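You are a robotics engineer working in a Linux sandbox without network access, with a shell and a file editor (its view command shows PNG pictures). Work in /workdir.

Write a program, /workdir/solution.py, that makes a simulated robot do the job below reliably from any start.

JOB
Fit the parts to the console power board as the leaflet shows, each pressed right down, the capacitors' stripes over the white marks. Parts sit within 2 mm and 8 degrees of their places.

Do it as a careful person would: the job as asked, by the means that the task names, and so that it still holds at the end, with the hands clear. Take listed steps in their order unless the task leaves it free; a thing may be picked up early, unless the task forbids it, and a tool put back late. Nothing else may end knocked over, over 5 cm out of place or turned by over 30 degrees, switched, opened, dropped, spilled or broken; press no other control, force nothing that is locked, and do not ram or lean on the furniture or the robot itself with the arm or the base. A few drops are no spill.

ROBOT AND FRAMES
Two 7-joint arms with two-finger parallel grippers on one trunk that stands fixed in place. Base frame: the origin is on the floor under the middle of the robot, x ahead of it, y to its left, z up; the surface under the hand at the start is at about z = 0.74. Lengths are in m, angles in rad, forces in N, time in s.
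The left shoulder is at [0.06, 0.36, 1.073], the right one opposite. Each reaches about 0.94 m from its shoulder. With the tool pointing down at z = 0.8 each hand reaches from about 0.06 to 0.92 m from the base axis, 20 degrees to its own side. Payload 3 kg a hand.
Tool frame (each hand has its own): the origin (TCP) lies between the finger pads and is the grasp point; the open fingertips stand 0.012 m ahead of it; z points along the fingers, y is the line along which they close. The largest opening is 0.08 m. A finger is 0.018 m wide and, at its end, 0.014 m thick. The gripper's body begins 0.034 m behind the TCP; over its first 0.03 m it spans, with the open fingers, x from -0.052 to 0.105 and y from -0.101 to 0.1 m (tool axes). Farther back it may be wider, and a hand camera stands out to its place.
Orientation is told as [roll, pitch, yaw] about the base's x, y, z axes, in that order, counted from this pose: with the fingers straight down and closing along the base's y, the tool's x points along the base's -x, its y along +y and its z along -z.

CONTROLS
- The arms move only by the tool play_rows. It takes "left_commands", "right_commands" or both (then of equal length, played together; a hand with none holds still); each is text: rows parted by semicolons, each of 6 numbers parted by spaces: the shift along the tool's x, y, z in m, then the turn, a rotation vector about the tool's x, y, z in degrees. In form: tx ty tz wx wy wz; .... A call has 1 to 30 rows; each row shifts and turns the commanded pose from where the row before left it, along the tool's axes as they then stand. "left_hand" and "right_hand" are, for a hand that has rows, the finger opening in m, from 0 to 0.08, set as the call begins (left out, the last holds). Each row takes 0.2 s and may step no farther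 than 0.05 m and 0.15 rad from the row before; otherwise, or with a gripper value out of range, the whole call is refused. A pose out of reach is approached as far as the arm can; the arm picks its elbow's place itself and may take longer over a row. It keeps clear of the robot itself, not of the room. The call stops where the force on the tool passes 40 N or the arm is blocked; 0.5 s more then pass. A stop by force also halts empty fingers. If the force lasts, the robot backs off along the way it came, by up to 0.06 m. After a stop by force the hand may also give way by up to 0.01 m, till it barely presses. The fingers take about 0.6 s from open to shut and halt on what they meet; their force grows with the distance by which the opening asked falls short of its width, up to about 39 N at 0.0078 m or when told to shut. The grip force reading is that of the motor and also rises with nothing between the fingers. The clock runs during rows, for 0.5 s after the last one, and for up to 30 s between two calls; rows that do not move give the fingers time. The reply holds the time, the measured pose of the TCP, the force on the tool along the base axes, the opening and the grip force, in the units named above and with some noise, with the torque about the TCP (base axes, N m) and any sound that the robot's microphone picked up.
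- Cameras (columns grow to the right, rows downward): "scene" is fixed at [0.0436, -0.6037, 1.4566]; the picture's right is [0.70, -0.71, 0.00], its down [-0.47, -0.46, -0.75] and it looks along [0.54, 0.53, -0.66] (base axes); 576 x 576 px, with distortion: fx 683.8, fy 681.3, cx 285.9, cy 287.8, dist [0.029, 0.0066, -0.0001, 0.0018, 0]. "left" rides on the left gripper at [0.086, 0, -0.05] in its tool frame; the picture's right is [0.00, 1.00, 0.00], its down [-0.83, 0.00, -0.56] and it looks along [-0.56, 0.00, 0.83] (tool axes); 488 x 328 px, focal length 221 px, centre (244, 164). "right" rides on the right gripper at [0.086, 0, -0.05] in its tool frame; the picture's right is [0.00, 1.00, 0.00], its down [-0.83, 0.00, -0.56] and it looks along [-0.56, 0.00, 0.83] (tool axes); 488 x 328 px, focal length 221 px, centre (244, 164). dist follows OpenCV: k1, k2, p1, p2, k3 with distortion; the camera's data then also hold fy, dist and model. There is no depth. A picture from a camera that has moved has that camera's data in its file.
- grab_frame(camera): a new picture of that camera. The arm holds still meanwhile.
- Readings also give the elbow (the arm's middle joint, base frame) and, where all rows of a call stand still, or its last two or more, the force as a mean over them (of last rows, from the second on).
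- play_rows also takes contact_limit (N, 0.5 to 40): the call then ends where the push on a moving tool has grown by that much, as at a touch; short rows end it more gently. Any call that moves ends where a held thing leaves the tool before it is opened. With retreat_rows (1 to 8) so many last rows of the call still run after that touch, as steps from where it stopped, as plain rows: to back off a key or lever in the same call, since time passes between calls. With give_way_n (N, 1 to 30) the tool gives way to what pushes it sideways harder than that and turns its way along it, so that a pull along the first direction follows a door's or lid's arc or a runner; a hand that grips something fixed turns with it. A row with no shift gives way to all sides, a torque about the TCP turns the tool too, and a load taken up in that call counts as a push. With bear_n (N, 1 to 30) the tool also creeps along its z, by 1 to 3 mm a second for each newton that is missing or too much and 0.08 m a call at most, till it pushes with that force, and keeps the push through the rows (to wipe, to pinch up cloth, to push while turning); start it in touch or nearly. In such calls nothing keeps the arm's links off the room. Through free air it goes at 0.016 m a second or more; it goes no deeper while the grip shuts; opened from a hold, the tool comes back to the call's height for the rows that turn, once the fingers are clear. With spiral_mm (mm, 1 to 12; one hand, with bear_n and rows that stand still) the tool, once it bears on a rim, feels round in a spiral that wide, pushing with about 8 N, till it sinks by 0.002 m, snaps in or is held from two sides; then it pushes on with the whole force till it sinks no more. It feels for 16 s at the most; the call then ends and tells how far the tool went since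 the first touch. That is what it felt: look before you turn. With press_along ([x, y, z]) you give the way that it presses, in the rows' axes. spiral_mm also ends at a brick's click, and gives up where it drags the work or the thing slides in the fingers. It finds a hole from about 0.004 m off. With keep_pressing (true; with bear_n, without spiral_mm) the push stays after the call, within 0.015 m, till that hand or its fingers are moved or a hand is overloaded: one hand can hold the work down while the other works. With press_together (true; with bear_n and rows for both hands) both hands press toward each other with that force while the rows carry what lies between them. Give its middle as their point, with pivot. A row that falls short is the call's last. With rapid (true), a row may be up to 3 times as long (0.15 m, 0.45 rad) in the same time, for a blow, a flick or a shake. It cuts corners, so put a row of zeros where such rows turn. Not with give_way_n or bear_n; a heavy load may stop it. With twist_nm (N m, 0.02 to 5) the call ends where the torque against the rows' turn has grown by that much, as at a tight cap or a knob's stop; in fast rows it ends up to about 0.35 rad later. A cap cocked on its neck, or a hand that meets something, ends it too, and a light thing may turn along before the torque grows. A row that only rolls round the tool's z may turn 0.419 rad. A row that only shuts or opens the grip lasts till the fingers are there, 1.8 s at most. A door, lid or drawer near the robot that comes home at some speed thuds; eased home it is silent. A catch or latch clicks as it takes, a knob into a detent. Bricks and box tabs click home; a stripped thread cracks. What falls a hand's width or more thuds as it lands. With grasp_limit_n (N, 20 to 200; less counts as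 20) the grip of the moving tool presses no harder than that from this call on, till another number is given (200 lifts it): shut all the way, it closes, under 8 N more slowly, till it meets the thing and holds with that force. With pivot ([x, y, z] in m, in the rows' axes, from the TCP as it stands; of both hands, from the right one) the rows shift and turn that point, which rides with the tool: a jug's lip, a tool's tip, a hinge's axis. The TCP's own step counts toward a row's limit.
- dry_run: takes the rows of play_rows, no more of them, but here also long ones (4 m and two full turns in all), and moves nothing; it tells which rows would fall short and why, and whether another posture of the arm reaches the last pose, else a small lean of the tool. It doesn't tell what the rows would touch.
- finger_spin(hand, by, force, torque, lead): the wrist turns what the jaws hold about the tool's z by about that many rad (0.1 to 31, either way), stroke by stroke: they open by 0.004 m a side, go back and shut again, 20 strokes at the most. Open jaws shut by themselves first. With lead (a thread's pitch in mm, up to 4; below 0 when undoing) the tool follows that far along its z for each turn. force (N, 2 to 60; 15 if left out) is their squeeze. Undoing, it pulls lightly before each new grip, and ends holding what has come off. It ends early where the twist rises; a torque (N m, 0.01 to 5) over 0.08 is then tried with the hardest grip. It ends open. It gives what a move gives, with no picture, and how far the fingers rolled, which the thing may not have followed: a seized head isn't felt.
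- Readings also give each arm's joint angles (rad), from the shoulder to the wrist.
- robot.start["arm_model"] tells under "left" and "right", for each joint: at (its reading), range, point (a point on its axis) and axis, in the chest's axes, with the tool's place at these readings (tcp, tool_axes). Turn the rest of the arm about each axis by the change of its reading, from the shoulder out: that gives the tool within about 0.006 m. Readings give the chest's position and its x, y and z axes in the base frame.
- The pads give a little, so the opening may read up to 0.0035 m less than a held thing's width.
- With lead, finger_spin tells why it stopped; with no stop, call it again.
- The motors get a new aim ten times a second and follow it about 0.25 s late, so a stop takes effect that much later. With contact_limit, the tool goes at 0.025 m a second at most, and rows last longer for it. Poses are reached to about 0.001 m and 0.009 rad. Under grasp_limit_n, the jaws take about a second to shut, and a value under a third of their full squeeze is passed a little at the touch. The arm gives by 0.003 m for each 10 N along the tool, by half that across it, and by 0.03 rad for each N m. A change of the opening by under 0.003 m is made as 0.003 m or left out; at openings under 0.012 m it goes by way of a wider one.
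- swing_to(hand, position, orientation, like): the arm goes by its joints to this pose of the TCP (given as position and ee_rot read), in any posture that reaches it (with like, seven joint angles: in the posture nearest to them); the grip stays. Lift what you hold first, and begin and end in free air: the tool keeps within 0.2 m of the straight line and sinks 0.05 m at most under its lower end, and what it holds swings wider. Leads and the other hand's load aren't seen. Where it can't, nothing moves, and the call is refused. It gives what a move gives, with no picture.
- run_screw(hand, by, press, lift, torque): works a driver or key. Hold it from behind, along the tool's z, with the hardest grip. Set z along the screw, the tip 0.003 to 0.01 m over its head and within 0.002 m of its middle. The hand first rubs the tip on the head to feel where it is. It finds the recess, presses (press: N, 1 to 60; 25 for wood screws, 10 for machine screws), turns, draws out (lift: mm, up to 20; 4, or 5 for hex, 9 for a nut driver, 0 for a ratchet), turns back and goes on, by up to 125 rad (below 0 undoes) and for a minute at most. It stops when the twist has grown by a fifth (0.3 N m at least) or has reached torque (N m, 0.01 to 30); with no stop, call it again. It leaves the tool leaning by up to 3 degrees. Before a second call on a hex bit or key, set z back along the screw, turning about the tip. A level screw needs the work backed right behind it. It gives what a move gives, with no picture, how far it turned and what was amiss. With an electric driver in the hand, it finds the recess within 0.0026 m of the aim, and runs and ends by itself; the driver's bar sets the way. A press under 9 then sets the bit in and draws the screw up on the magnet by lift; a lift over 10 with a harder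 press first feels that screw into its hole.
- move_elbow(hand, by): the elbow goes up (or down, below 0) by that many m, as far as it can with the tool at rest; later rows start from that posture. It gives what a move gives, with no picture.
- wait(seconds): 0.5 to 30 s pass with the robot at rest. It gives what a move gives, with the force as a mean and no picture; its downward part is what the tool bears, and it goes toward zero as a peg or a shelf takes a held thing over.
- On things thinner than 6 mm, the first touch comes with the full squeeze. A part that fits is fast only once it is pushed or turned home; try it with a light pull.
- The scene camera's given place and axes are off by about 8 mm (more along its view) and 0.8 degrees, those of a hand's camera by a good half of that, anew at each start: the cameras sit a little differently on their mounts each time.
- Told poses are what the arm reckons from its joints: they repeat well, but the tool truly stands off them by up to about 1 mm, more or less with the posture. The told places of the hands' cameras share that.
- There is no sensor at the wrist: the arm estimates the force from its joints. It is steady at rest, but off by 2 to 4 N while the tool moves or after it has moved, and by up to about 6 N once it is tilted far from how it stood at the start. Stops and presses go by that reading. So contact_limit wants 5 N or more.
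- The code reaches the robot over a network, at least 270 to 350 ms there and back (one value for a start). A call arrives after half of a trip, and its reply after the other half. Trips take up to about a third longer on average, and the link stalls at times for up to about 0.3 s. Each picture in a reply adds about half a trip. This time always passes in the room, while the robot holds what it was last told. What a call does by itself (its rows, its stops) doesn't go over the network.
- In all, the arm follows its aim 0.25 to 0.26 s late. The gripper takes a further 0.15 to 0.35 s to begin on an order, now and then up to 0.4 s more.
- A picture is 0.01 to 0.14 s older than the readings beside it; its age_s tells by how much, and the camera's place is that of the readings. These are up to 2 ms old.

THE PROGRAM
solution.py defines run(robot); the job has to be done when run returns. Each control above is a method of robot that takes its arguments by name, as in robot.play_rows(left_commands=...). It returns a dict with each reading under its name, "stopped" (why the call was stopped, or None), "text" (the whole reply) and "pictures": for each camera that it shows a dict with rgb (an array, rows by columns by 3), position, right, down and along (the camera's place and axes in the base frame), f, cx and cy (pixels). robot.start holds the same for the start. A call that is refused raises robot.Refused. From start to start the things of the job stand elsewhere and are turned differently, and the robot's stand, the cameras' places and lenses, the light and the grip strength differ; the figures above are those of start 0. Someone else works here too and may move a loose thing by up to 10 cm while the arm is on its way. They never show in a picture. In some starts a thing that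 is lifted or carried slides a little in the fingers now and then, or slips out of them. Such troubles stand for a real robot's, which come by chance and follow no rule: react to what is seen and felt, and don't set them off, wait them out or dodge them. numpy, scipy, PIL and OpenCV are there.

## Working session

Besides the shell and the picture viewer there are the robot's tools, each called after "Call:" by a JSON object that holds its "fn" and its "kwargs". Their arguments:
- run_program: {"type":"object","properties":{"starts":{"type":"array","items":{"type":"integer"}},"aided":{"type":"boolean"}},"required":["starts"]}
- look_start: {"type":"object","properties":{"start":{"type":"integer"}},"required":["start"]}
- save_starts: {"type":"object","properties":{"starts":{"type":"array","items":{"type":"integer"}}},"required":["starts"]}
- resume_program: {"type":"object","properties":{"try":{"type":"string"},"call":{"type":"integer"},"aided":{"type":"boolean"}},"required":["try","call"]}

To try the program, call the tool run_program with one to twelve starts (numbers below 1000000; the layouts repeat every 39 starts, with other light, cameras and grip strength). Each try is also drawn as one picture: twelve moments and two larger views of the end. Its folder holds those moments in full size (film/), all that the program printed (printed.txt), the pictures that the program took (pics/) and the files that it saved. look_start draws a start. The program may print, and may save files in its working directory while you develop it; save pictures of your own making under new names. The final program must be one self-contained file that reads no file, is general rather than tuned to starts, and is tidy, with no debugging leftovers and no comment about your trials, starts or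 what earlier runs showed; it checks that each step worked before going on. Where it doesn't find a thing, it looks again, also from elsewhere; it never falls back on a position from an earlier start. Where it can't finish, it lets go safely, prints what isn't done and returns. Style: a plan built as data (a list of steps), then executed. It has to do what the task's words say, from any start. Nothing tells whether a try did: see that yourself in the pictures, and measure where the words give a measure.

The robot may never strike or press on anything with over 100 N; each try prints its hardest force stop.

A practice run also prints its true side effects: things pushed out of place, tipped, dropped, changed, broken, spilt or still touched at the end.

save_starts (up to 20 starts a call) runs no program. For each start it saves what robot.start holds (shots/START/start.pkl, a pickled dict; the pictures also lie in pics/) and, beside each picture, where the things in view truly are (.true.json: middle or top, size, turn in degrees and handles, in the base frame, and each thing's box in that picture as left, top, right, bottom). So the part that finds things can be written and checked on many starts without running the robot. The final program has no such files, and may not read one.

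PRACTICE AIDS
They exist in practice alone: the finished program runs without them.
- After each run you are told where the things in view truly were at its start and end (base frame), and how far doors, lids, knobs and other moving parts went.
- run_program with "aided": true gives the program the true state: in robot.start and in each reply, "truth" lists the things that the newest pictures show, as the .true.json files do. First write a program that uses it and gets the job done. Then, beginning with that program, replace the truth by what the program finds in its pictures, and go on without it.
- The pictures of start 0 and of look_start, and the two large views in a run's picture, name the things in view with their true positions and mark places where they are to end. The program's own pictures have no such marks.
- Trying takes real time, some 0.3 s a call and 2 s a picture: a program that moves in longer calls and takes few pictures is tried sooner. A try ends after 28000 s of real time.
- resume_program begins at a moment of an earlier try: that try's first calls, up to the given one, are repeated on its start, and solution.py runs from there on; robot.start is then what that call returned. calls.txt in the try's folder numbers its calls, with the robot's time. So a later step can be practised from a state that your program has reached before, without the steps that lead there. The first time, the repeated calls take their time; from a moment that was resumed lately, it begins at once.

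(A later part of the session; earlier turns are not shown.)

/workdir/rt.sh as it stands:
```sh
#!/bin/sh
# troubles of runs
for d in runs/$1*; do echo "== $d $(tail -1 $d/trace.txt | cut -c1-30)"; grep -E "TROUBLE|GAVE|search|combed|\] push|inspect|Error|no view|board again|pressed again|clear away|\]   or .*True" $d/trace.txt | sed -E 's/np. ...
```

Call:
{"fn": "run_program", "kwargs": {"starts": [232,233,234,235,236,237,238,239,240,241,242,262], "aided": true}}

```text
start 232: the program ran to its end; ended at 1388 s after 701 calls; force stops 0; side effects: none; picture: runs/048_start232/film.png
truly, at the start (base frame, m): mains connector middle [0.453, 0.185, 0.757], turned 104.0 degrees; disc varistor middle [0.415, 0.18, 0.763], turned -90.0 degrees; film capacitor middle [0.555, -0.26, 0.763], turned 0.0 degrees; copper choke middle [0.393, 0.01, 0.758], turned 89.0 degrees; bridge rectifier middle [0.415, -0.2, 0.763], turned 90.0 degrees; large capacitor middle [0.438, 0.238, 0.759], turned 27.0 degrees; large capacitor middle [0.477, -0.22, 0.772], turned -1.0 degrees; transistor heat sink middle [0.349, 0.207, 0.756], turned -55.0 degrees; transformer middle [0.412, 0.065, 0.765], turned 167.0 degrees; small capacitor middle [0.59, 0.304, 0.748], turned 88.0 degrees; small capacitor middle [0.602, -0.186, 0.756], turned -4.0 degrees; small capacitor middle [0.358, 0.161, 0.756], turned -4.0 degrees; output connector middle [0.31, -0.211, 0.748], turned 165.0 degrees; leaflet middle [0.73, -0.04, 0.873], turned -90.0 degrees; console power board middle [0.515, -0.04, 0.757], turned -90.0 degrees; green job tray middle [0.475, -0.04, 0.767], turned -90.0 degrees
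truly, at the end (base frame, m): mains connector middle [0.48, 0.054, 0.771], turned -90.0 degrees; disc varistor middle [0.518, 0.048, 0.772], turned -90.0 degrees; film capacitor middle [0.554, 0.045, 0.772], turned 90.0 degrees; copper choke middle [0.552, 0.002, 0.775], turned -90.0 degrees; bridge rectifier middle [0.516, 0.002, 0.772], turned -90.0 degrees; large capacitor middle [0.48, -0.026, 0.781], turned -90.0 degrees; large capacitor middle [0.481, 0.012, 0.781], turned -90.0 degrees; transistor heat sink middle [0.558, -0.054, 0.779], turned -90.0 degrees; transformer middle [0.51, -0.068, 0.777], turned -90.0 degrees; small capacitor middle [0.549, -0.11, 0.775], turned -90.0 degrees; small capacitor middle [0.481, -0.11, 0.775], turned -90.0 degrees; small capacitor middle [0.515, -0.11, 0.775], turned -90.0 degrees; output connector middle [0.515, -0.142, 0.769], turned -90.0 degrees; white parts box inner wall middle [0.422, -0.75, 0.741], turned to 0.0 degrees (shut 90.0, open 0.0); white parts box wall top middle [0.422, -0.775, 0.741], turned to -0.0 degrees (shut 90.0, open 0.0); door lever middle [0.872, 0.661, 1.021], turned to -0.0 degrees (shut 0.0, open 40.0)
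truly, parts that move: white parts box inner wall turns from 90 (shut) to 0 (open) degrees: 0 at the start, 0 to 0 on the way, 0 at the end; white parts box front wall turns from 90 (shut) to 0 (open) degrees: -0 at the start, -0 to -0 on the way, -0 at the end; white parts box wall top turns from 90 (shut) to 0 (open) degrees: -0 at the start, -0 to -0 on the way, -0 at the end; door lever turns from 0 (shut) to 40 (open) degrees: -0 at the start, -0 to -0 on the way, -0 at the end

start 233: the program ran to its end; ended at 1151 s after 596 calls; force stops 0; side effects: none; picture: runs/048_start233/film.png
truly, at the start (base frame, m): mains connector middle [0.368, 0.248, 0.757], turned 91.0 degrees; disc varistor middle [0.415, 0.18, 0.763], turned -90.0 degrees; film capacitor middle [0.535, -0.235, 0.753], turned -146.0 degrees; copper choke middle [0.407, -0.1, 0.758], turned -12.0 degrees; bridge rectifier middle [0.415, -0.2, 0.763], turned 90.0 degrees; large capacitor middle [0.434, 0.237, 0.759], turned -1.0 degrees; large capacitor middle [0.485, -0.26, 0.771], turned 0.0 degrees; transistor heat sink middle [0.37, 0.071, 0.756], turned -125.0 degrees; transformer middle [0.354, -0.219, 0.765], turned -119.0 degrees; small capacitor middle [0.572, 0.316, 0.748], turned 113.0 degrees; small capacitor middle [0.555, -0.2, 0.766], turned -90.0 degrees; small capacitor middle [0.415, 0.12, 0.766], turned -180.0 degrees; output connector middle [0.433, -0.316, 0.755], turned -7.0 degrees; leaflet middle [0.73, -0.04, 0.873], turned -90.0 degrees; console power board middle [0.515, -0.04, 0.757], turned -90.0 degrees; green job tray middle [0.475, -0.04, 0.767], turned -90.0 degrees
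truly, at the end (base frame, m): mains connector middle [0.479, 0.053, 0.771], turned -90.0 degrees; disc varistor middle [0.517, 0.048, 0.772], turned -90.0 degrees; film capacitor middle [0.553, 0.046, 0.772], turned -90.0 degrees; copper choke middle [0.551, 0.002, 0.775], turned -90.0 degrees; bridge rectifier middle [0.515, 0.002, 0.772], turned -90.0 degrees; large capacitor middle [0.479, -0.027, 0.781], turned -90.0 degrees; large capacitor middle [0.48, 0.011, 0.781], turned -90.0 degrees; transistor heat sink middle [0.558, -0.055, 0.779], turned -90.0 degrees; transformer middle [0.509, -0.069, 0.777], turned -90.0 degrees; small capacitor middle [0.482, -0.111, 0.775], turned -90.0 degrees; small capacitor middle [0.515, -0.111, 0.775], turned -90.0 degrees; small capacitor middle [0.549, -0.11, 0.775], turned -90.0 degrees; output connector middle [0.516, -0.143, 0.769], turned -90.0 degrees; white parts box inner wall middle [0.422, -0.75, 0.741], turned to 0.0 degrees (shut 90.0, open 0.0); white parts box wall top middle [0.422, -0.775, 0.741], turned to -0.0 degrees (shut 90.0, open 0.0); white parts box left front ear middle [0.531, -0.798, 0.741], turned to -0.0 degrees (shut 90.0, open 0.0)
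truly, parts that move: white parts box inner wall turns from 90 (shut) to 0 (open) degrees: 0 at the start, 0 to 0 on the way, 0 at the end; white parts box wall top turns from 90 (shut) to 0 (open) degrees: -0 at the start, -0 to -0 on the way, -0 at the end; white parts box left front ear turns from 90 (shut) to 0 (open) degrees: -0 at the start, -0 to -0 on the way, -0 at the end

start 234: the program ran to its end; ended at 1402 s after 723 calls; force stops 0; side effects: none; picture: runs/048_start234/film.png
truly, at the start (base frame, m): mains connector middle [0.356, 0.137, 0.751], turned 155.0 degrees; disc varistor middle [0.465, 0.13, 0.763], turned -90.0 degrees; film capacitor middle [0.605, -0.31, 0.763], turned 0.0 degrees; copper choke middle [0.456, -0.165, 0.758], turned 140.0 degrees; bridge rectifier middle [0.465, -0.25, 0.763], turned 90.0 degrees; large capacitor middle [0.486, 0.326, 0.751], turned -43.0 degrees; large capacitor middle [0.509, -0.299, 0.759], turned 2.0 degrees; transistor heat sink middle [0.39, -0.058, 0.756], turned -94.0 degrees; transformer middle [0.508, -0.404, 0.765], turned -136.0 degrees; small capacitor middle [0.725, 0.157, 0.748], turned 175.0 degrees; small capacitor middle [0.654, -0.251, 0.756], turned -84.0 degrees; small capacitor middle [0.49, 0.05, 0.756], turned 175.0 degrees; output connector middle [0.414, -0.286, 0.755], turned -73.0 degrees; console power board middle [0.565, -0.09, 0.757], turned -90.0 degrees; green job tray middle [0.525, -0.09, 0.767], turned -90.0 degrees; leaflet middle [0.78, -0.09, 0.873], turned -90.0 degrees
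truly, at the end (base frame, m): mains connector middle [0.531, 0.006, 0.77], turned -90.0 degrees; disc varistor middle [0.569, 0.0, 0.772], turned -90.0 degrees; film capacitor middle [0.605, -0.002, 0.772], turned 90.0 degrees; copper choke middle [0.603, -0.046, 0.775], turned -90.0 degrees; bridge rectifier middle [0.567, -0.046, 0.772], turned -90.0 degrees; large capacitor middle [0.531, -0.036, 0.781], turned -90.0 degrees; large capacitor middle [0.531, -0.074, 0.781], turned -90.0 degrees; transistor heat sink middle [0.61, -0.102, 0.779], turned -90.0 degrees; transformer middle [0.561, -0.116, 0.777], turned -90.0 degrees; small capacitor middle [0.533, -0.158, 0.775], turned -90.0 degrees; small capacitor middle [0.568, -0.158, 0.775], turned -90.0 degrees; small capacitor middle [0.602, -0.158, 0.775], turned -90.0 degrees; output connector middle [0.568, -0.19, 0.77], turned -90.0 degrees; white parts box inner wall middle [0.472, -0.799, 0.741], turned to 0.0 degrees (shut 90.0, open 0.0); console power board middle [0.565, -0.09, 0.757], turned -90.0 degrees
truly, parts that move: white parts box inner wall turns from 90 (shut) to 0 (open) degrees: 0 at the start, 0 to 0 on the way, 0 at the end

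start 235: the program ran to its end; ended at 1413 s after 743 calls; force stops 0; side effects: none; picture: runs/048_start235/film.png
truly, at the start (base frame, m): mains connector middle [0.356, 0.172, 0.751], turned 176.0 degrees; disc varistor middle [0.465, 0.23, 0.763], turned -90.0 degrees; film capacitor middle [0.656, -0.219, 0.753], turned 146.0 degrees; copper choke middle [0.432, 0.057, 0.758], turned 20.0 degrees; bridge rectifier middle [0.465, -0.15, 0.763], turned 90.0 degrees; large capacitor middle [0.494, 0.165, 0.759], turned -5.0 degrees; large capacitor middle [0.567, -0.292, 0.759], turned -56.0 degrees; transistor heat sink middle [0.393, 0.224, 0.756], turned 156.0 degrees; transformer middle [0.396, -0.173, 0.765], turned -141.0 degrees; small capacitor middle [0.604, 0.202, 0.756], turned -87.0 degrees; small capacitor middle [0.605, -0.18, 0.756], turned 15.0 degrees; small capacitor middle [0.461, 0.123, 0.756], turned 53.0 degrees; output connector middle [0.457, -0.298, 0.755], turned -161.0 degrees; console power board middle [0.565, 0.01, 0.757], turned -90.0 degrees; green job tray middle [0.525, 0.01, 0.767], turned -90.0 degrees; leaflet middle [0.78, 0.01, 0.873], turned -90.0 degrees
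truly, at the end (base frame, m): mains connector middle [0.532, 0.106, 0.77], turned -90.0 degrees; disc varistor middle [0.57, 0.1, 0.772], turned -90.0 degrees; film capacitor middle [0.606, 0.098, 0.772], turned -90.0 degrees; copper choke middle [0.604, 0.054, 0.775], turned -90.0 degrees; bridge rectifier middle [0.568, 0.054, 0.772], turned -90.0 degrees; large capacitor middle [0.532, 0.026, 0.781], turned -90.0 degrees; large capacitor middle [0.532, 0.064, 0.781], turned -90.0 degrees; transistor heat sink middle [0.61, -0.002, 0.779], turned -90.0 degrees; transformer middle [0.562, -0.016, 0.777], turned -90.0 degrees; small capacitor middle [0.534, -0.058, 0.775], turned -90.0 degrees; small capacitor middle [0.602, -0.058, 0.775], turned -90.0 degrees; small capacitor middle [0.568, -0.058, 0.775], turned -90.0 degrees; output connector middle [0.568, -0.09, 0.77], turned -90.0 degrees; white parts box inner wall middle [0.472, -0.699, 0.741], turned to 0.0 degrees (shut 90.0, open 0.0); white parts box wall top middle [0.472, -0.725, 0.741], turned to -0.0 degrees (shut 90.0, open 0.0); white parts box front wall middle [0.472, -0.751, 0.741], turned to -0.0 degrees (shut 90.0, open 0.0)
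truly, parts that move: white parts box inner wall turns from 90 (shut) to 0 (open) degrees: 0 at the start, 0 to 0 on the way, 0 at the end; white parts box wall top turns from 90 (shut) to 0 (open) degrees: -0 at the start, -0 to -0 on the way, -0 at the end; white parts box front wall turns from 90 (shut) to 0 (open) degrees: -0 at the start, -0 to -0 on the way, -0 at the end

start 236: the program ran to its end; ended at 1486 s after 729 calls; force stops 0; side effects: none; picture: runs/048_start236/film.png
truly, at the start (base frame, m): mains connector middle [0.408, -0.075, 0.757], turned 119.0 degrees; disc varistor middle [0.465, 0.13, 0.763], turned -90.0 degrees; film capacitor middle [0.605, -0.31, 0.763], turned 0.0 degrees; copper choke middle [0.55, 0.261, 0.75], turned -86.0 degrees; bridge rectifier middle [0.465, -0.25, 0.763], turned 90.0 degrees; large capacitor middle [0.491, 0.218, 0.759], turned 21.0 degrees; large capacitor middle [0.444, -0.325, 0.759], turned 15.0 degrees; transistor heat sink middle [0.414, 0.135, 0.756], turned 66.0 degrees; transformer middle [0.416, -0.179, 0.765], turned 109.0 degrees; small capacitor middle [0.625, 0.151, 0.756], turned 52.0 degrees; small capacitor middle [0.642, -0.267, 0.756], turned -14.0 degrees; small capacitor middle [0.354, 0.104, 0.748], turned 177.0 degrees; output connector middle [0.423, -0.235, 0.755], turned 100.0 degrees; green job tray middle [0.525, -0.09, 0.767], turned -90.0 degrees; console power board middle [0.565, -0.09, 0.757], turned -90.0 degrees; leaflet middle [0.78, -0.09, 0.873], turned -90.0 degrees
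truly, at the end (base frame, m): mains connector middle [0.531, 0.005, 0.771], turned -90.0 degrees; disc varistor middle [0.569, -0.001, 0.772], turned -90.0 degrees; film capacitor middle [0.605, -0.003, 0.772], turned 90.0 degrees; copper choke middle [0.603, -0.047, 0.775], turned -90.0 degrees; bridge rectifier middle [0.567, -0.047, 0.772], turned -90.0 degrees; large capacitor middle [0.531, -0.037, 0.781], turned -90.0 degrees; large capacitor middle [0.531, -0.075, 0.781], turned -90.0 degrees; transistor heat sink middle [0.61, -0.103, 0.779], turned -90.0 degrees; transformer middle [0.561, -0.117, 0.777], turned -90.0 degrees; small capacitor middle [0.533, -0.159, 0.775], turned -90.0 degrees; small capacitor middle [0.601, -0.159, 0.775], turned -90.0 degrees; small capacitor middle [0.567, -0.159, 0.775], turned -90.0 degrees; output connector middle [0.568, -0.191, 0.769], turned -90.0 degrees; white parts box inner wall middle [0.472, -0.799, 0.741], turned to 0.0 degrees (shut 90.0, open 0.0); console power board middle [0.565, -0.091, 0.757], turned -90.0 degrees
truly, parts that move: white parts box inner wall turns from 90 (shut) to 0 (open) degrees: 0 at the start, 0 to 0 on the way, 0 at the end

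start 237: the program ran to its end; ended at 1605 s after 800 calls; force stops 0; side effects: none; picture: runs/048_start237/film.png
truly, at the start (base frame, m): mains connector middle [0.508, 0.228, 0.757], turned 56.0 degrees; disc varistor middle [0.415, 0.13, 0.763], turned -90.0 degrees; film capacitor middle [0.622, -0.342, 0.753], turned 162.0 degrees; copper choke middle [0.443, 0.073, 0.758], turned -172.0 degrees; bridge rectifier middle [0.415, -0.25, 0.763], turned 90.0 degrees; large capacitor middle [0.449, 0.119, 0.759], turned -2.0 degrees; large capacitor middle [0.475, -0.387, 0.759], turned -70.0 degrees; transistor heat sink middle [0.374, 0.186, 0.756], turned -126.0 degrees; transformer middle [0.363, -0.177, 0.765], turned 107.0 degrees; small capacitor middle [0.584, 0.123, 0.756], turned -12.0 degrees; small capacitor middle [0.58, -0.294, 0.756], turned 27.0 degrees; small capacitor middle [0.417, 0.019, 0.756], turned -100.0 degrees; output connector middle [0.529, -0.365, 0.755], turned 108.0 degrees; console power board middle [0.515, -0.09, 0.757], turned -90.0 degrees; green job tray middle [0.475, -0.09, 0.767], turned -90.0 degrees; leaflet middle [0.73, -0.09, 0.873], turned -90.0 degrees
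truly, at the end (base frame, m): mains connector middle [0.481, 0.007, 0.771], turned -90.0 degrees; disc varistor middle [0.519, 0.001, 0.772], turned -90.0 degrees; film capacitor middle [0.555, -0.001, 0.772], turned -90.0 degrees; copper choke middle [0.553, -0.045, 0.775], turned -90.0 degrees; bridge rectifier middle [0.517, -0.045, 0.772], turned -90.0 degrees; large capacitor middle [0.48, -0.073, 0.781], turned -90.0 degrees; large capacitor middle [0.48, -0.035, 0.781], turned -90.0 degrees; transistor heat sink middle [0.558, -0.101, 0.779], turned -90.0 degrees; transformer middle [0.51, -0.115, 0.777], turned -90.0 degrees; small capacitor middle [0.482, -0.157, 0.775], turned -90.0 degrees; small capacitor middle [0.55, -0.157, 0.775], turned -90.0 degrees; small capacitor middle [0.516, -0.157, 0.775], turned -90.0 degrees; output connector middle [0.516, -0.189, 0.769], turned -90.0 degrees; console power board middle [0.514, -0.089, 0.757], turned -90.0 degrees; white parts box inner wall middle [0.422, -0.8, 0.741], turned to 0.0 degrees (shut 90.0, open 0.0)
truly, parts that move: white parts box inner wall turns from 90 (shut) to 0 (open) degrees: 0 at the start, 0 to 0 on the way, 0 at the end

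start 238: the program ran to its end; ended at 1287 s after 672 calls; force stops 0; side effects: none; picture: runs/048_start238/film.png
truly, at the start (base frame, m): mains connector middle [0.375, 0.189, 0.757], turned 109.0 degrees; disc varistor middle [0.365, 0.13, 0.763], turned -90.0 degrees; film capacitor middle [0.538, -0.295, 0.753], turned 161.0 degrees; copper choke middle [0.302, 0.122, 0.758], turned -66.0 degrees; bridge rectifier middle [0.365, -0.25, 0.763], turned 90.0 degrees; large capacitor middle [0.445, 0.176, 0.759], turned 77.0 degrees; large capacitor middle [0.408, -0.326, 0.759], turned -177.0 degrees; transistor heat sink middle [0.346, -0.011, 0.756], turned -169.0 degrees; transformer middle [0.473, -0.392, 0.765], turned -163.0 degrees; small capacitor middle [0.537, 0.219, 0.756], turned -76.0 degrees; small capacitor middle [0.482, -0.241, 0.756], turned 8.0 degrees; small capacitor middle [0.325, 0.06, 0.756], turned -1.0 degrees; output connector middle [0.351, -0.057, 0.755], turned 131.0 degrees; leaflet middle [0.683, -0.037, 0.873], turned -90.0 degrees; console power board middle [0.465, -0.09, 0.757], turned -90.0 degrees; green job tray middle [0.425, -0.09, 0.767], turned -90.0 degrees
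truly, at the end (base frame, m): mains connector middle [0.431, 0.005, 0.77], turned -90.0 degrees; disc varistor middle [0.469, -0.002, 0.772], turned -90.0 degrees; film capacitor middle [0.505, -0.004, 0.772], turned -90.0 degrees; copper choke middle [0.503, -0.048, 0.775], turned -90.0 degrees; bridge rectifier middle [0.467, -0.047, 0.772], turned -90.0 degrees; large capacitor middle [0.43, -0.037, 0.781], turned -90.0 degrees; large capacitor middle [0.431, -0.075, 0.781], turned -90.0 degrees; transistor heat sink middle [0.508, -0.104, 0.779], turned -90.0 degrees; transformer middle [0.46, -0.117, 0.777], turned -90.0 degrees; small capacitor middle [0.466, -0.159, 0.775], turned -90.0 degrees; small capacitor middle [0.432, -0.159, 0.775], turned -90.0 degrees; small capacitor middle [0.499, -0.159, 0.775], turned -90.0 degrees; output connector middle [0.466, -0.191, 0.77], turned -90.0 degrees; console power board middle [0.464, -0.091, 0.757], turned -90.0 degrees
truly, parts that move: door lever turns from 0 (shut) to 40 (open) degrees: -0 at the start, -0 to -0 on the way, -0 at the end

start 239: the program ran to its end; ended at 1378 s after 720 calls; force stops 0; side effects: none; picture: runs/048_start239/film.png
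truly, at the start (base frame, m): mains connector middle [0.276, 0.241, 0.757], turned 163.0 degrees; disc varistor middle [0.365, 0.23, 0.763], turned -90.0 degrees; film capacitor middle [0.543, -0.227, 0.753], turned 88.0 degrees; copper choke middle [0.537, 0.298, 0.758], turned -98.0 degrees; bridge rectifier middle [0.365, -0.15, 0.763], turned 90.0 degrees; large capacitor middle [0.426, 0.297, 0.759], turned -91.0 degrees; large capacitor middle [0.386, -0.307, 0.759], turned 131.0 degrees; transistor heat sink middle [0.314, 0.164, 0.756], turned 102.0 degrees; transformer middle [0.326, -0.174, 0.765], turned 166.0 degrees; small capacitor middle [0.556, 0.212, 0.756], turned -61.0 degrees; small capacitor middle [0.512, -0.181, 0.756], turned -151.0 degrees; small capacitor middle [0.325, 0.118, 0.756], turned -95.0 degrees; output connector middle [0.523, -0.297, 0.755], turned -80.0 degrees; leaflet middle [0.682, 0.019, 0.873], turned -89.0 degrees; console power board middle [0.465, 0.01, 0.757], turned -90.0 degrees; green job tray middle [0.425, 0.01, 0.767], turned -90.0 degrees
truly, at the end (base frame, m): mains connector middle [0.43, 0.106, 0.771], turned -90.0 degrees; disc varistor middle [0.468, 0.1, 0.772], turned -90.0 degrees; film capacitor middle [0.504, 0.098, 0.772], turned -90.0 degrees; copper choke middle [0.502, 0.054, 0.775], turned -90.0 degrees; bridge rectifier middle [0.466, 0.054, 0.772], turned -90.0 degrees; large capacitor middle [0.43, 0.065, 0.781], turned -90.0 degrees; large capacitor middle [0.43, 0.026, 0.781], turned -90.0 degrees; transistor heat sink middle [0.508, -0.002, 0.779], turned -90.0 degrees; transformer middle [0.46, -0.016, 0.777], turned -90.0 degrees; small capacitor middle [0.466, -0.058, 0.775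], turned -90.0 degrees; small capacitor middle [0.432, -0.058, 0.775], turned -90.0 degrees; small capacitor middle [0.5, -0.058, 0.775], turned -90.0 degrees; output connector middle [0.466, -0.09, 0.769], turned -90.0 degrees; white parts box inner wall middle [0.372, -0.7, 0.741], turned to 0.0 degrees (shut 90.0, open 0.0); white parts box left front ear middle [0.481, -0.748, 0.741], turned to -0.0 degrees (shut 90.0, open 0.0); white parts box wall top middle [0.372, -0.725, 0.741], turned to -0.0 degrees (shut 90.0, open 0.0)
truly, parts that move: white parts box inner wall turns from 90 (shut) to 0 (open) degrees: 0 at the start, 0 to 0 on the way, 0 at the end; white parts box left front ear turns from 90 (shut) to 0 (open) degrees: -0 at the start, -0 to -0 on the way, -0 at the end; white parts box wall top turns from 90 (shut) to 0 (open) degrees: -0 at the start, -0 to -0 on the way, -0 at the end

start 240: the program ran to its end; ended at 1453 s after 747 calls; force stops 0; side effects: none; picture: runs/048_start240/film.png
truly, at the start (base frame, m): mains connector middle [0.593, 0.309, 0.757], turned 64.0 degrees; disc varistor middle [0.565, 0.23, 0.763], turned -90.0 degrees; film capacitor middle [0.749, -0.188, 0.753], turned -83.0 degrees; copper choke middle [0.483, 0.275, 0.758], turned 6.0 degrees; bridge rectifier middle [0.565, -0.15, 0.763], turned 90.0 degrees; large capacitor middle [0.635, 0.23, 0.771], turned -90.0 degrees; large capacitor middle [0.642, -0.298, 0.759], turned -132.0 degrees; transistor heat sink middle [0.714, 0.337, 0.756], turned -112.0 degrees; transformer middle [0.513, 0.112, 0.765], turned 165.0 degrees; small capacitor middle [0.705, 0.23, 0.766], turned 90.0 degrees; small capacitor middle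 [0.705, -0.15, 0.766], turned -90.0 degrees; small capacitor middle [0.458, 0.114, 0.748], turned 170.0 degrees; output connector middle [0.52, -0.182, 0.755], turned -120.0 degrees; console power board middle [0.665, 0.01, 0.757], turned -90.0 degrees; green job tray middle [0.625, 0.01, 0.767], turned -90.0 degrees
truly, at the end (base frame, m): mains connector middle [0.631, 0.106, 0.77], turned -90.0 degrees; disc varistor middle [0.669, 0.1, 0.772], turned -90.0 degrees; film capacitor middle [0.705, 0.098, 0.772], turned -90.0 degrees; copper choke middle [0.704, 0.054, 0.775], turned -90.0 degrees; bridge rectifier middle [0.668, 0.054, 0.772], turned -90.0 degrees; large capacitor middle [0.632, 0.064, 0.781], turned -90.0 degrees; large capacitor middle [0.631, 0.026, 0.781], turned -90.0 degrees; transistor heat sink middle [0.71, -0.002, 0.779], turned -90.0 degrees; transformer middle [0.662, -0.016, 0.776], turned -90.0 degrees; small capacitor middle [0.703, -0.058, 0.776], turned -90.0 degrees; small capacitor middle [0.668, -0.058, 0.775], turned -90.0 degrees; small capacitor middle [0.634, -0.058, 0.775], turned -90.0 degrees; output connector middle [0.668, -0.09, 0.77], turned -90.0 degrees; white parts box inner wall middle [0.572, -0.699, 0.741], turned to 0.0 degrees (shut 90.0, open 0.0); white parts box wall top middle [0.572, -0.725, 0.741], turned to -0.0 degrees (shut 90.0, open 0.0); white parts box right front ear middle [0.463, -0.748, 0.741], turned to -0.0 degrees (shut 90.0, open 0.0)
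truly, parts that move: white parts box inner wall turns from 90 (shut) to 0 (open) degrees: 0 at the start, 0 to 0 on the way, 0 at the end; white parts box wall top turns from 90 (shut) to 0 (open) degrees: -0 at the start, -0 to -0 on the way, -0 at the end; white parts box front wall turns from 90 (shut) to 0 (open) degrees: -0 at the start, -0 to -0 on the way, -0 at the end; white parts box right front ear turns from 90 (shut) to 0 (open) degrees: -0 at the start, -0 to -0 on the way, -0 at the end

start 241: the program ran to its end; ended at 1551 s after 769 calls; force stops 0; side effects: none; picture: runs/048_start241/film.png
truly, at the start (base frame, m): mains connector middle [0.554, 0.011, 0.757], turned 7.0 degrees; disc varistor middle [0.565, 0.23, 0.763], turned -90.0 degrees; film capacitor middle [0.788, -0.221, 0.75], turned -166.0 degrees; copper choke middle [0.484, 0.252, 0.758], turned 63.0 degrees; bridge rectifier middle [0.565, -0.15, 0.763], turned 90.0 degrees; large capacitor middle [0.644, 0.181, 0.772], turned 21.0 degrees; large capacitor middle [0.692, -0.268, 0.759], turned 129.0 degrees; transistor heat sink middle [0.469, -0.11, 0.755], turned -112.0 degrees; transformer middle [0.507, 0.099, 0.765], turned 41.0 degrees; small capacitor middle [0.748, 0.289, 0.756], turned 136.0 degrees; small capacitor middle [0.754, -0.177, 0.756], turned -45.0 degrees; small capacitor middle [0.523, 0.158, 0.756], turned -64.0 degrees; output connector middle [0.537, -0.24, 0.755], turned -93.0 degrees; console power board middle [0.665, 0.01, 0.757], turned -90.0 degrees; green job tray middle [0.625, 0.01, 0.767], turned -90.0 degrees
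truly, at the end (base frame, m): mains connector middle [0.631, 0.106, 0.771], turned -90.0 degrees; disc varistor middle [0.669, 0.1, 0.772], turned -90.0 degrees; film capacitor middle [0.705, 0.098, 0.772], turned -90.0 degrees; copper choke middle [0.703, 0.055, 0.775], turned -90.0 degrees; bridge rectifier middle [0.667, 0.055, 0.772], turned -90.0 degrees; large capacitor middle [0.631, 0.064, 0.781], turned -90.0 degrees; large capacitor middle [0.632, 0.026, 0.781], turned -90.0 degrees; transistor heat sink middle [0.709, -0.002, 0.779], turned -90.0 degrees; transformer middle [0.662, -0.016, 0.777], turned -90.0 degrees; small capacitor middle [0.633, -0.058, 0.775], turned -90.0 degrees; small capacitor middle [0.702, -0.058, 0.775], turned -90.0 degrees; small capacitor middle [0.668, -0.058, 0.775], turned -90.0 degrees; output connector middle [0.668, -0.09, 0.769], turned -90.0 degrees; white parts box inner wall middle [0.572, -0.7, 0.741], turned to 0.0 degrees (shut 90.0, open 0.0); white parts box wall top middle [0.572, -0.725, 0.741], turned to -0.0 degrees (shut 90.0, open 0.0); white parts box right front ear middle [0.463, -0.749, 0.741], turned to -0.0 degrees (shut 90.0, open 0.0)
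truly, parts that move: white parts box inner wall turns from 90 (shut) to 0 (open) degrees: 0 at the start, 0 to 0 on the way, 0 at the end; white parts box wall top turns from 90 (shut) to 0 (open) degrees: -0 at the start, -0 to -0 on the way, -0 at the end; white parts box right front ear turns from 90 (shut) to 0 (open) degrees: -0 at the start, -0 to -0 on the way, -0 at the end

start 242: the program ran to its end; ended at 1767 s after 930 calls; force stops 0; side effects: none; picture: runs/048_start242/film.png
truly, at the start (base frame, m): mains connector middle [0.444, 0.318, 0.749], turned -80.0 degrees; disc varistor middle [0.365, 0.18, 0.763], turned -90.0 degrees; film capacitor middle [0.516, -0.325, 0.753], turned -106.0 degrees; copper choke middle [0.355, -0.075, 0.758], turned 65.0 degrees; bridge rectifier middle [0.365, -0.2, 0.763], turned 90.0 degrees; large capacitor middle [0.464, 0.155, 0.759], turned 142.0 degrees; large capacitor middle [0.442, -0.293, 0.759], turned -79.0 degrees; transistor heat sink middle [0.409, 0.275, 0.756], turned -8.0 degrees; transformer middle [0.331, -0.32, 0.765], turned -14.0 degrees; small capacitor middle [0.536, 0.208, 0.756], turned -99.0 degrees; small capacitor middle [0.53, -0.194, 0.756], turned -153.0 degrees; small capacitor middle [0.316, 0.069, 0.756], turned -81.0 degrees; output connector middle [0.54, -0.24, 0.755], turned -173.0 degrees; leaflet middle [0.68, -0.04, 0.873], turned -90.0 degrees; console power board middle [0.465, -0.04, 0.757], turned -90.0 degrees; green job tray middle [0.425, -0.04, 0.767], turned -90.0 degrees
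truly, at the end (base frame, m): mains connector middle [0.431, 0.056, 0.77], turned -90.0 degrees; disc varistor middle [0.469, 0.05, 0.772], turned -90.0 degrees; film capacitor middle [0.505, 0.048, 0.772], turned -90.0 degrees; copper choke middle [0.503, 0.004, 0.775], turned -90.0 degrees; bridge rectifier middle [0.467, 0.004, 0.772], turned -90.0 degrees; large capacitor middle [0.431, -0.024, 0.781], turned -90.0 degrees; large capacitor middle [0.432, 0.014, 0.781], turned -90.0 degrees; transistor heat sink middle [0.51, -0.052, 0.779], turned -90.0 degrees; transformer middle [0.461, -0.066, 0.777], turned -90.0 degrees; small capacitor middle [0.501, -0.108, 0.775], turned -90.0 degrees; small capacitor middle [0.434, -0.108, 0.775], turned -90.0 degrees; small capacitor middle [0.467, -0.108, 0.775], turned -90.0 degrees; output connector middle [0.467, -0.14, 0.77], turned -90.0 degrees; white parts box inner wall middle [0.372, -0.75, 0.741], turned to 0.0 degrees (shut 90.0, open 0.0); white parts box left front ear middle [0.481, -0.798, 0.741], turned to -0.0 degrees (shut 90.0, open 0.0)
truly, parts that move: white parts box inner wall turns from 90 (shut) to 0 (open) degrees: 0 at the start, 0 to 0 on the way, 0 at the end; white parts box left front ear turns from 90 (shut) to 0 (open) degrees: -0 at the start, -0 to -0 on the way, -0 at the end

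start 262: the program ran to its end; ended at 1328 s after 711 calls; force stops 0; side effects: none; picture: runs/048_start262/film.png
truly, at the start (base frame, m): mains connector middle [0.55, 0.228, 0.757], turned 174.0 degrees; disc varistor middle [0.365, 0.23, 0.763], turned -90.0 degrees; film capacitor middle [0.505, -0.21, 0.763], turned 0.0 degrees; copper choke middle [0.33, -0.036, 0.758], turned 150.0 degrees; bridge rectifier middle [0.365, -0.15, 0.763], turned 90.0 degrees; large capacitor middle [0.418, 0.301, 0.759], turned 70.0 degrees; large capacitor middle [0.347, -0.237, 0.759], turned 40.0 degrees; transistor heat sink middle [0.343, 0.142, 0.756], turned 56.0 degrees; transformer middle [0.304, -0.123, 0.765], turned -161.0 degrees; small capacitor middle [0.596, 0.257, 0.748], turned -29.0 degrees; small capacitor middle [0.513, -0.183, 0.756], turned -20.0 degrees; small capacitor middle [0.32, 0.207, 0.756], turned -56.0 degrees; output connector middle [0.325, -0.183, 0.755], turned 64.0 degrees; leaflet middle [0.68, 0.01, 0.873], turned -90.0 degrees; console power board middle [0.465, 0.01, 0.757], turned -90.0 degrees; green job tray middle [0.425, 0.01, 0.767], turned -90.0 degrees
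truly, at the end (base frame, m): mains connector middle [0.431, 0.106, 0.771], turned -90.0 degrees; disc varistor middle [0.469, 0.1, 0.772], turned -90.0 degrees; film capacitor middle [0.505, 0.098, 0.772], turned -90.0 degrees; copper choke middle [0.503, 0.054, 0.775], turned -90.0 degrees; bridge rectifier middle [0.467, 0.054, 0.772], turned -90.0 degrees; large capacitor middle [0.431, 0.064, 0.781], turned -90.0 degrees; large capacitor middle [0.431, 0.026, 0.781], turned -90.0 degrees; transistor heat sink middle [0.51, -0.002, 0.779], turned -90.0 degrees; transformer middle [0.462, -0.016, 0.777], turned -90.0 degrees; small capacitor middle [0.434, -0.058, 0.775], turned -90.0 degrees; small capacitor middle [0.502, -0.058, 0.775], turned -90.0 degrees; small capacitor middle [0.468, -0.058, 0.775], turned -90.0 degrees; output connector middle [0.468, -0.09, 0.77], turned -90.0 degrees; white parts box inner wall middle [0.372, -0.7, 0.741], turned to 0.0 degrees (shut 90.0, open 0.0); white parts box left front ear middle [0.481, -0.748, 0.741], turned to -0.0 degrees (shut 90.0, open 0.0); white parts box wall top middle [0.372, -0.725, 0.741], turned to -0.0 degrees (shut 90.0, open 0.0)
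truly, parts that move: white parts box inner wall turns from 90 (shut) to 0 (open) degrees: 0 at the start, 0 to 0 on the way, 0 at the end; white parts box left front ear turns from 90 (shut) to 0 (open) degrees: -0 at the start, -0 to -0 on the way, -0 at the end; white parts box wall top turns from 90 (shut) to 0 (open) degrees: -0 at the start, -0 to -0 on the way, -0 at the end
```

```bash
cd /workdir; export OMP_NUM_THREADS=1 OPENBLAS_NUM_THREADS=1; ./rt.sh 048 110 24; cat runs/048*/printed.txt
```

```text
== runs/048_start232 [701 1388s cpu181] end
[418] push left [49.94 -2.45 0. ] ((87), ([ 0., -0., 0.])) 0.0 False
[484] or 6.6 (True, ((-2e-15), ([-0. , -0.26, 0. ])), (0), (0))
[484] push right [ -7.99 -94.66 0. ] ((-4), ([ 0., -0., 0.])) 0.0 False
[620] inspect [-185. 40. 120.] 4
== runs/048_start233 [596 1151s cpu141] end
== runs/048_start234 [723 1402s cpu149] end
[484] push left [ 8.96 94.58 0. ] ((-99), ([-0.48, 0.32, 0. ])) 0.08 False
== runs/048_start235 [743 1413s cpu161] end
[501] push left [20. -0.24 0. ] ((89), ([ 0., -0., 0.])) 0.0 False
== runs/048_start236 [729 1486s cpu235] end
[389] or 6.0 (True, ((-14), ([-0., 0., 0.])), (0), (0))
[389] push right [ -4.96 -19.38 0. ] ((-14), ([ 0., -0., 0.])) 0.0 False
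[454] or 8.2 (True, ((-14), ([-0.07, -0.25, 0. ])), (0), (0.03))
[454] push left [12.23 15.83 0. ] ((-37), ([ 0., -0., 0.])) 0.0 False
[470] push left [ 15.89 -12.15 0. ] ((-37), ([ 0., -0., 0.])) 0.0 False
[521] TROUBLE the part has slid in the fingers 
[521] inspect [-185. 40. 120.] 4
[657] TROUBLE the part has moved 
[664] TROUBLE the part is not where it was 
[704] TROUBLE the part has slid in the fingers 
[704] inspect [-185. 40. 120.] 4
== runs/048_start237 [800 1605s cpu236] end
[366] TROUBLE the part has moved 
[372] TROUBLE the part is not where it was 
[453] or 6.3 (True, ((4e-16), ([-0., 0., 0.])), (0), (0))
[453] push right [ -0.77 -49.99 0. ] ((-0), ([ 0., -0., 0.])) 0.0 False
[482] TROUBLE the part slipped out of the right hand 
[482] search round small capacitor [ 581.1 -331.06 747.65]
[572] or 7.4 (True, ((-15), ([-0.07, -0.25, 0. ])), (0), (0))
[572] push left [-10.69 -16.91 0. ] ((-122), ([ 0., -0., 0.])) 0.08 False
== runs/048_start238 [672 1287s cpu156] end
[294] TROUBLE the part is not where it was 
== runs/048_start239 [720 1378s cpu156] end
[137] TROUBLE the part slipped out of the left hand 
[137] search round mains connector [326.57 9.83 747.89]
[372] TROUBLE the part is not where it was 
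== runs/048_start240 [747 1453s cpu157] end
[157] TROUBLE the part slipped out of the right hand 
[157] search round mains connector [575.19 24.1 747.95]
[236] TROUBLE the part has moved 
[242] TROUBLE the part is not where it was 
[486] TROUBLE the part has slid in the fingers 
[486] inspect [185. 40. 120.] 4
[493] TROUBLE the part slipped out of the left hand 
[493] search round small capacitor [ 664.71 -165.5 747.95]
[510] or 5.9 (True, ((135.0), ([-0., 0., 0.])), (0), (0))
[510] push right [-25.84 -23.61 0. ] ((42), ([ 0., -0., 0.])) 0.08 False
== runs/048_start241 [769 1551s cpu220] end
[196] or 10.2 (True, ((-86), ([ 0.52, 0.22, -0. ])), (0), (0))
[196] push right [19.44 4.7 0. ] ((13), ([ 0.06, -0.25, 0. ])) 0.0 False
[211] TROUBLE the part is not where it was 
[364] TROUBLE the part has slid in the fingers 
[364] inspect [185. 40. 120.] 5
[606] TROUBLE the part has slid in the fingers 
[606] inspect [ 0. -60. 120.] 4
[636] TROUBLE the part has moved 
[663] inspect [185. 40. 120.] 4
[707] TROUBLE the part slipped out of the right hand 
[707] search round large capacitor [ 668.67 -202.55 747.94]
== runs/048_start242 [930 1767s cpu254] end
[159] TROUBLE the part slipped out of the left hand 
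[159] search round mains connector [362.58 125.77 747.75]
[178] combed []
[178] search table mains connector
[278] TROUBLE the part has slid in the fingers 
[278] inspect [ 0. -60. 120.] 4
[478] TROUBLE the part slipped out of the right hand 
[478] search round transformer [ 390.12 -208.67 747.75]
[495] TROUBLE the part is not where it was 
[495] search round transformer [ 399.26 -184.97 747.75]
[518] TROUBLE the part has moved 
[640] TROUBLE the part slipped out of the left hand 
[641] search round small capacitor [546.08 207.07 747.75]
[706] or 7.2 (True, ((29), ([ 0., -0., 0.])), (0), (0))
[760] TROUBLE the part has slid in the fingers 
[760] inspect [-185. 40. 120.] 4
== runs/048_start262 [711 1328s cpu165] end
[444] push left [38.35 70.21 0. ] ((-45), ([ 0., -0., 0.])) 0.08 True
[471] push left [32.54 56.27 0. ] ((-30), ([ 0., -0., 0.])) 0.08 False
[685] TROUBLE the pins did not find their holes 
[685] inspect [185. 40. 120.] 4
```

```bash
cd /workdir; cat src/00_head.py src/99_run.py; ./build.sh final; python3 lint.py solution.py; wc solution.py; grep -n -i -E "trace|keep\(|DBG|_state|open\(|pickle|start[0-9]|layout|trial|earlier run|TODO|debug" solution.py; awk 'length>130' solution.py | wc -l; python3 -c "import solution"
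```

```text
"""Fit the thirteen parts to the console power board in the order of the leaflet.

Poses are 4 x 4 matrices in the base frame, in metres; the shape tables are in millimetres.
A part's own frame has its origin in the middle of the underside of its body, z up (the pins
point along -z), and x and y along the board's x and y when it is fitted.
"""
import itertools
from contextlib import suppress
from dataclasses import dataclass, replace
from functools import cache

import cv2
import numpy as np
from scipy.optimize import least_squares
from scipy.spatial.transform import Rotation

MM = 1e-3
HANDS = ("left", "right")
OTHER = {"left": "right", "right": "left"}
SIDE = {"left": 1.0, "right": -1.0}
X, Y, Z = np.eye(3)



# ----------------------------------------------------------------------------------- the plan

PLAN = [
    ("get_bearings",),
    ("fit", "J2"), ("fit", "J1"),
    ("fit", "C1"), ("fit", "RV1"),
    ("fit", "D1"),
    ("fit", "L1"),
    ("fit", "T1"),
    ("fit", "C5"), ("fit", "C4"), ("fit", "C6"),
    ("fit", "Q1"),
    ("fit", "C2"), ("fit", "C3"),
    ("stand_clear",),
]


def run(robot):
    fitter = Fitter(robot)
    try:
        for skill, *arguments in PLAN:
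            getattr(fitter, skill)(*arguments)
    except FAULTS as trouble:
        left = [place for skill, *places in PLAN for place in places if not fitter.bench or place not in fitter.bench.fitted]
        print(f"Stopped, as {trouble}. Not fitted: {', '.join(left) or 'nothing'}.")
        with suppress(*FAULTS):
            fitter.stand_clear()
        trace("GAVE UP", trouble)  # DBG
undefined set()
unused imports set()
long lines []
leftovers []
2796 lines
  2795  18883 149341 solution.py
1
```

```bash
cd /workdir; cp solution.py /tmp/final_v1.py; rm -rf /tmp/src_v1; cp -r src /tmp/src_v1; md5sum solution.py
```

```text
ea08d434198f820ed9954982f7b1663f  solution.py
```

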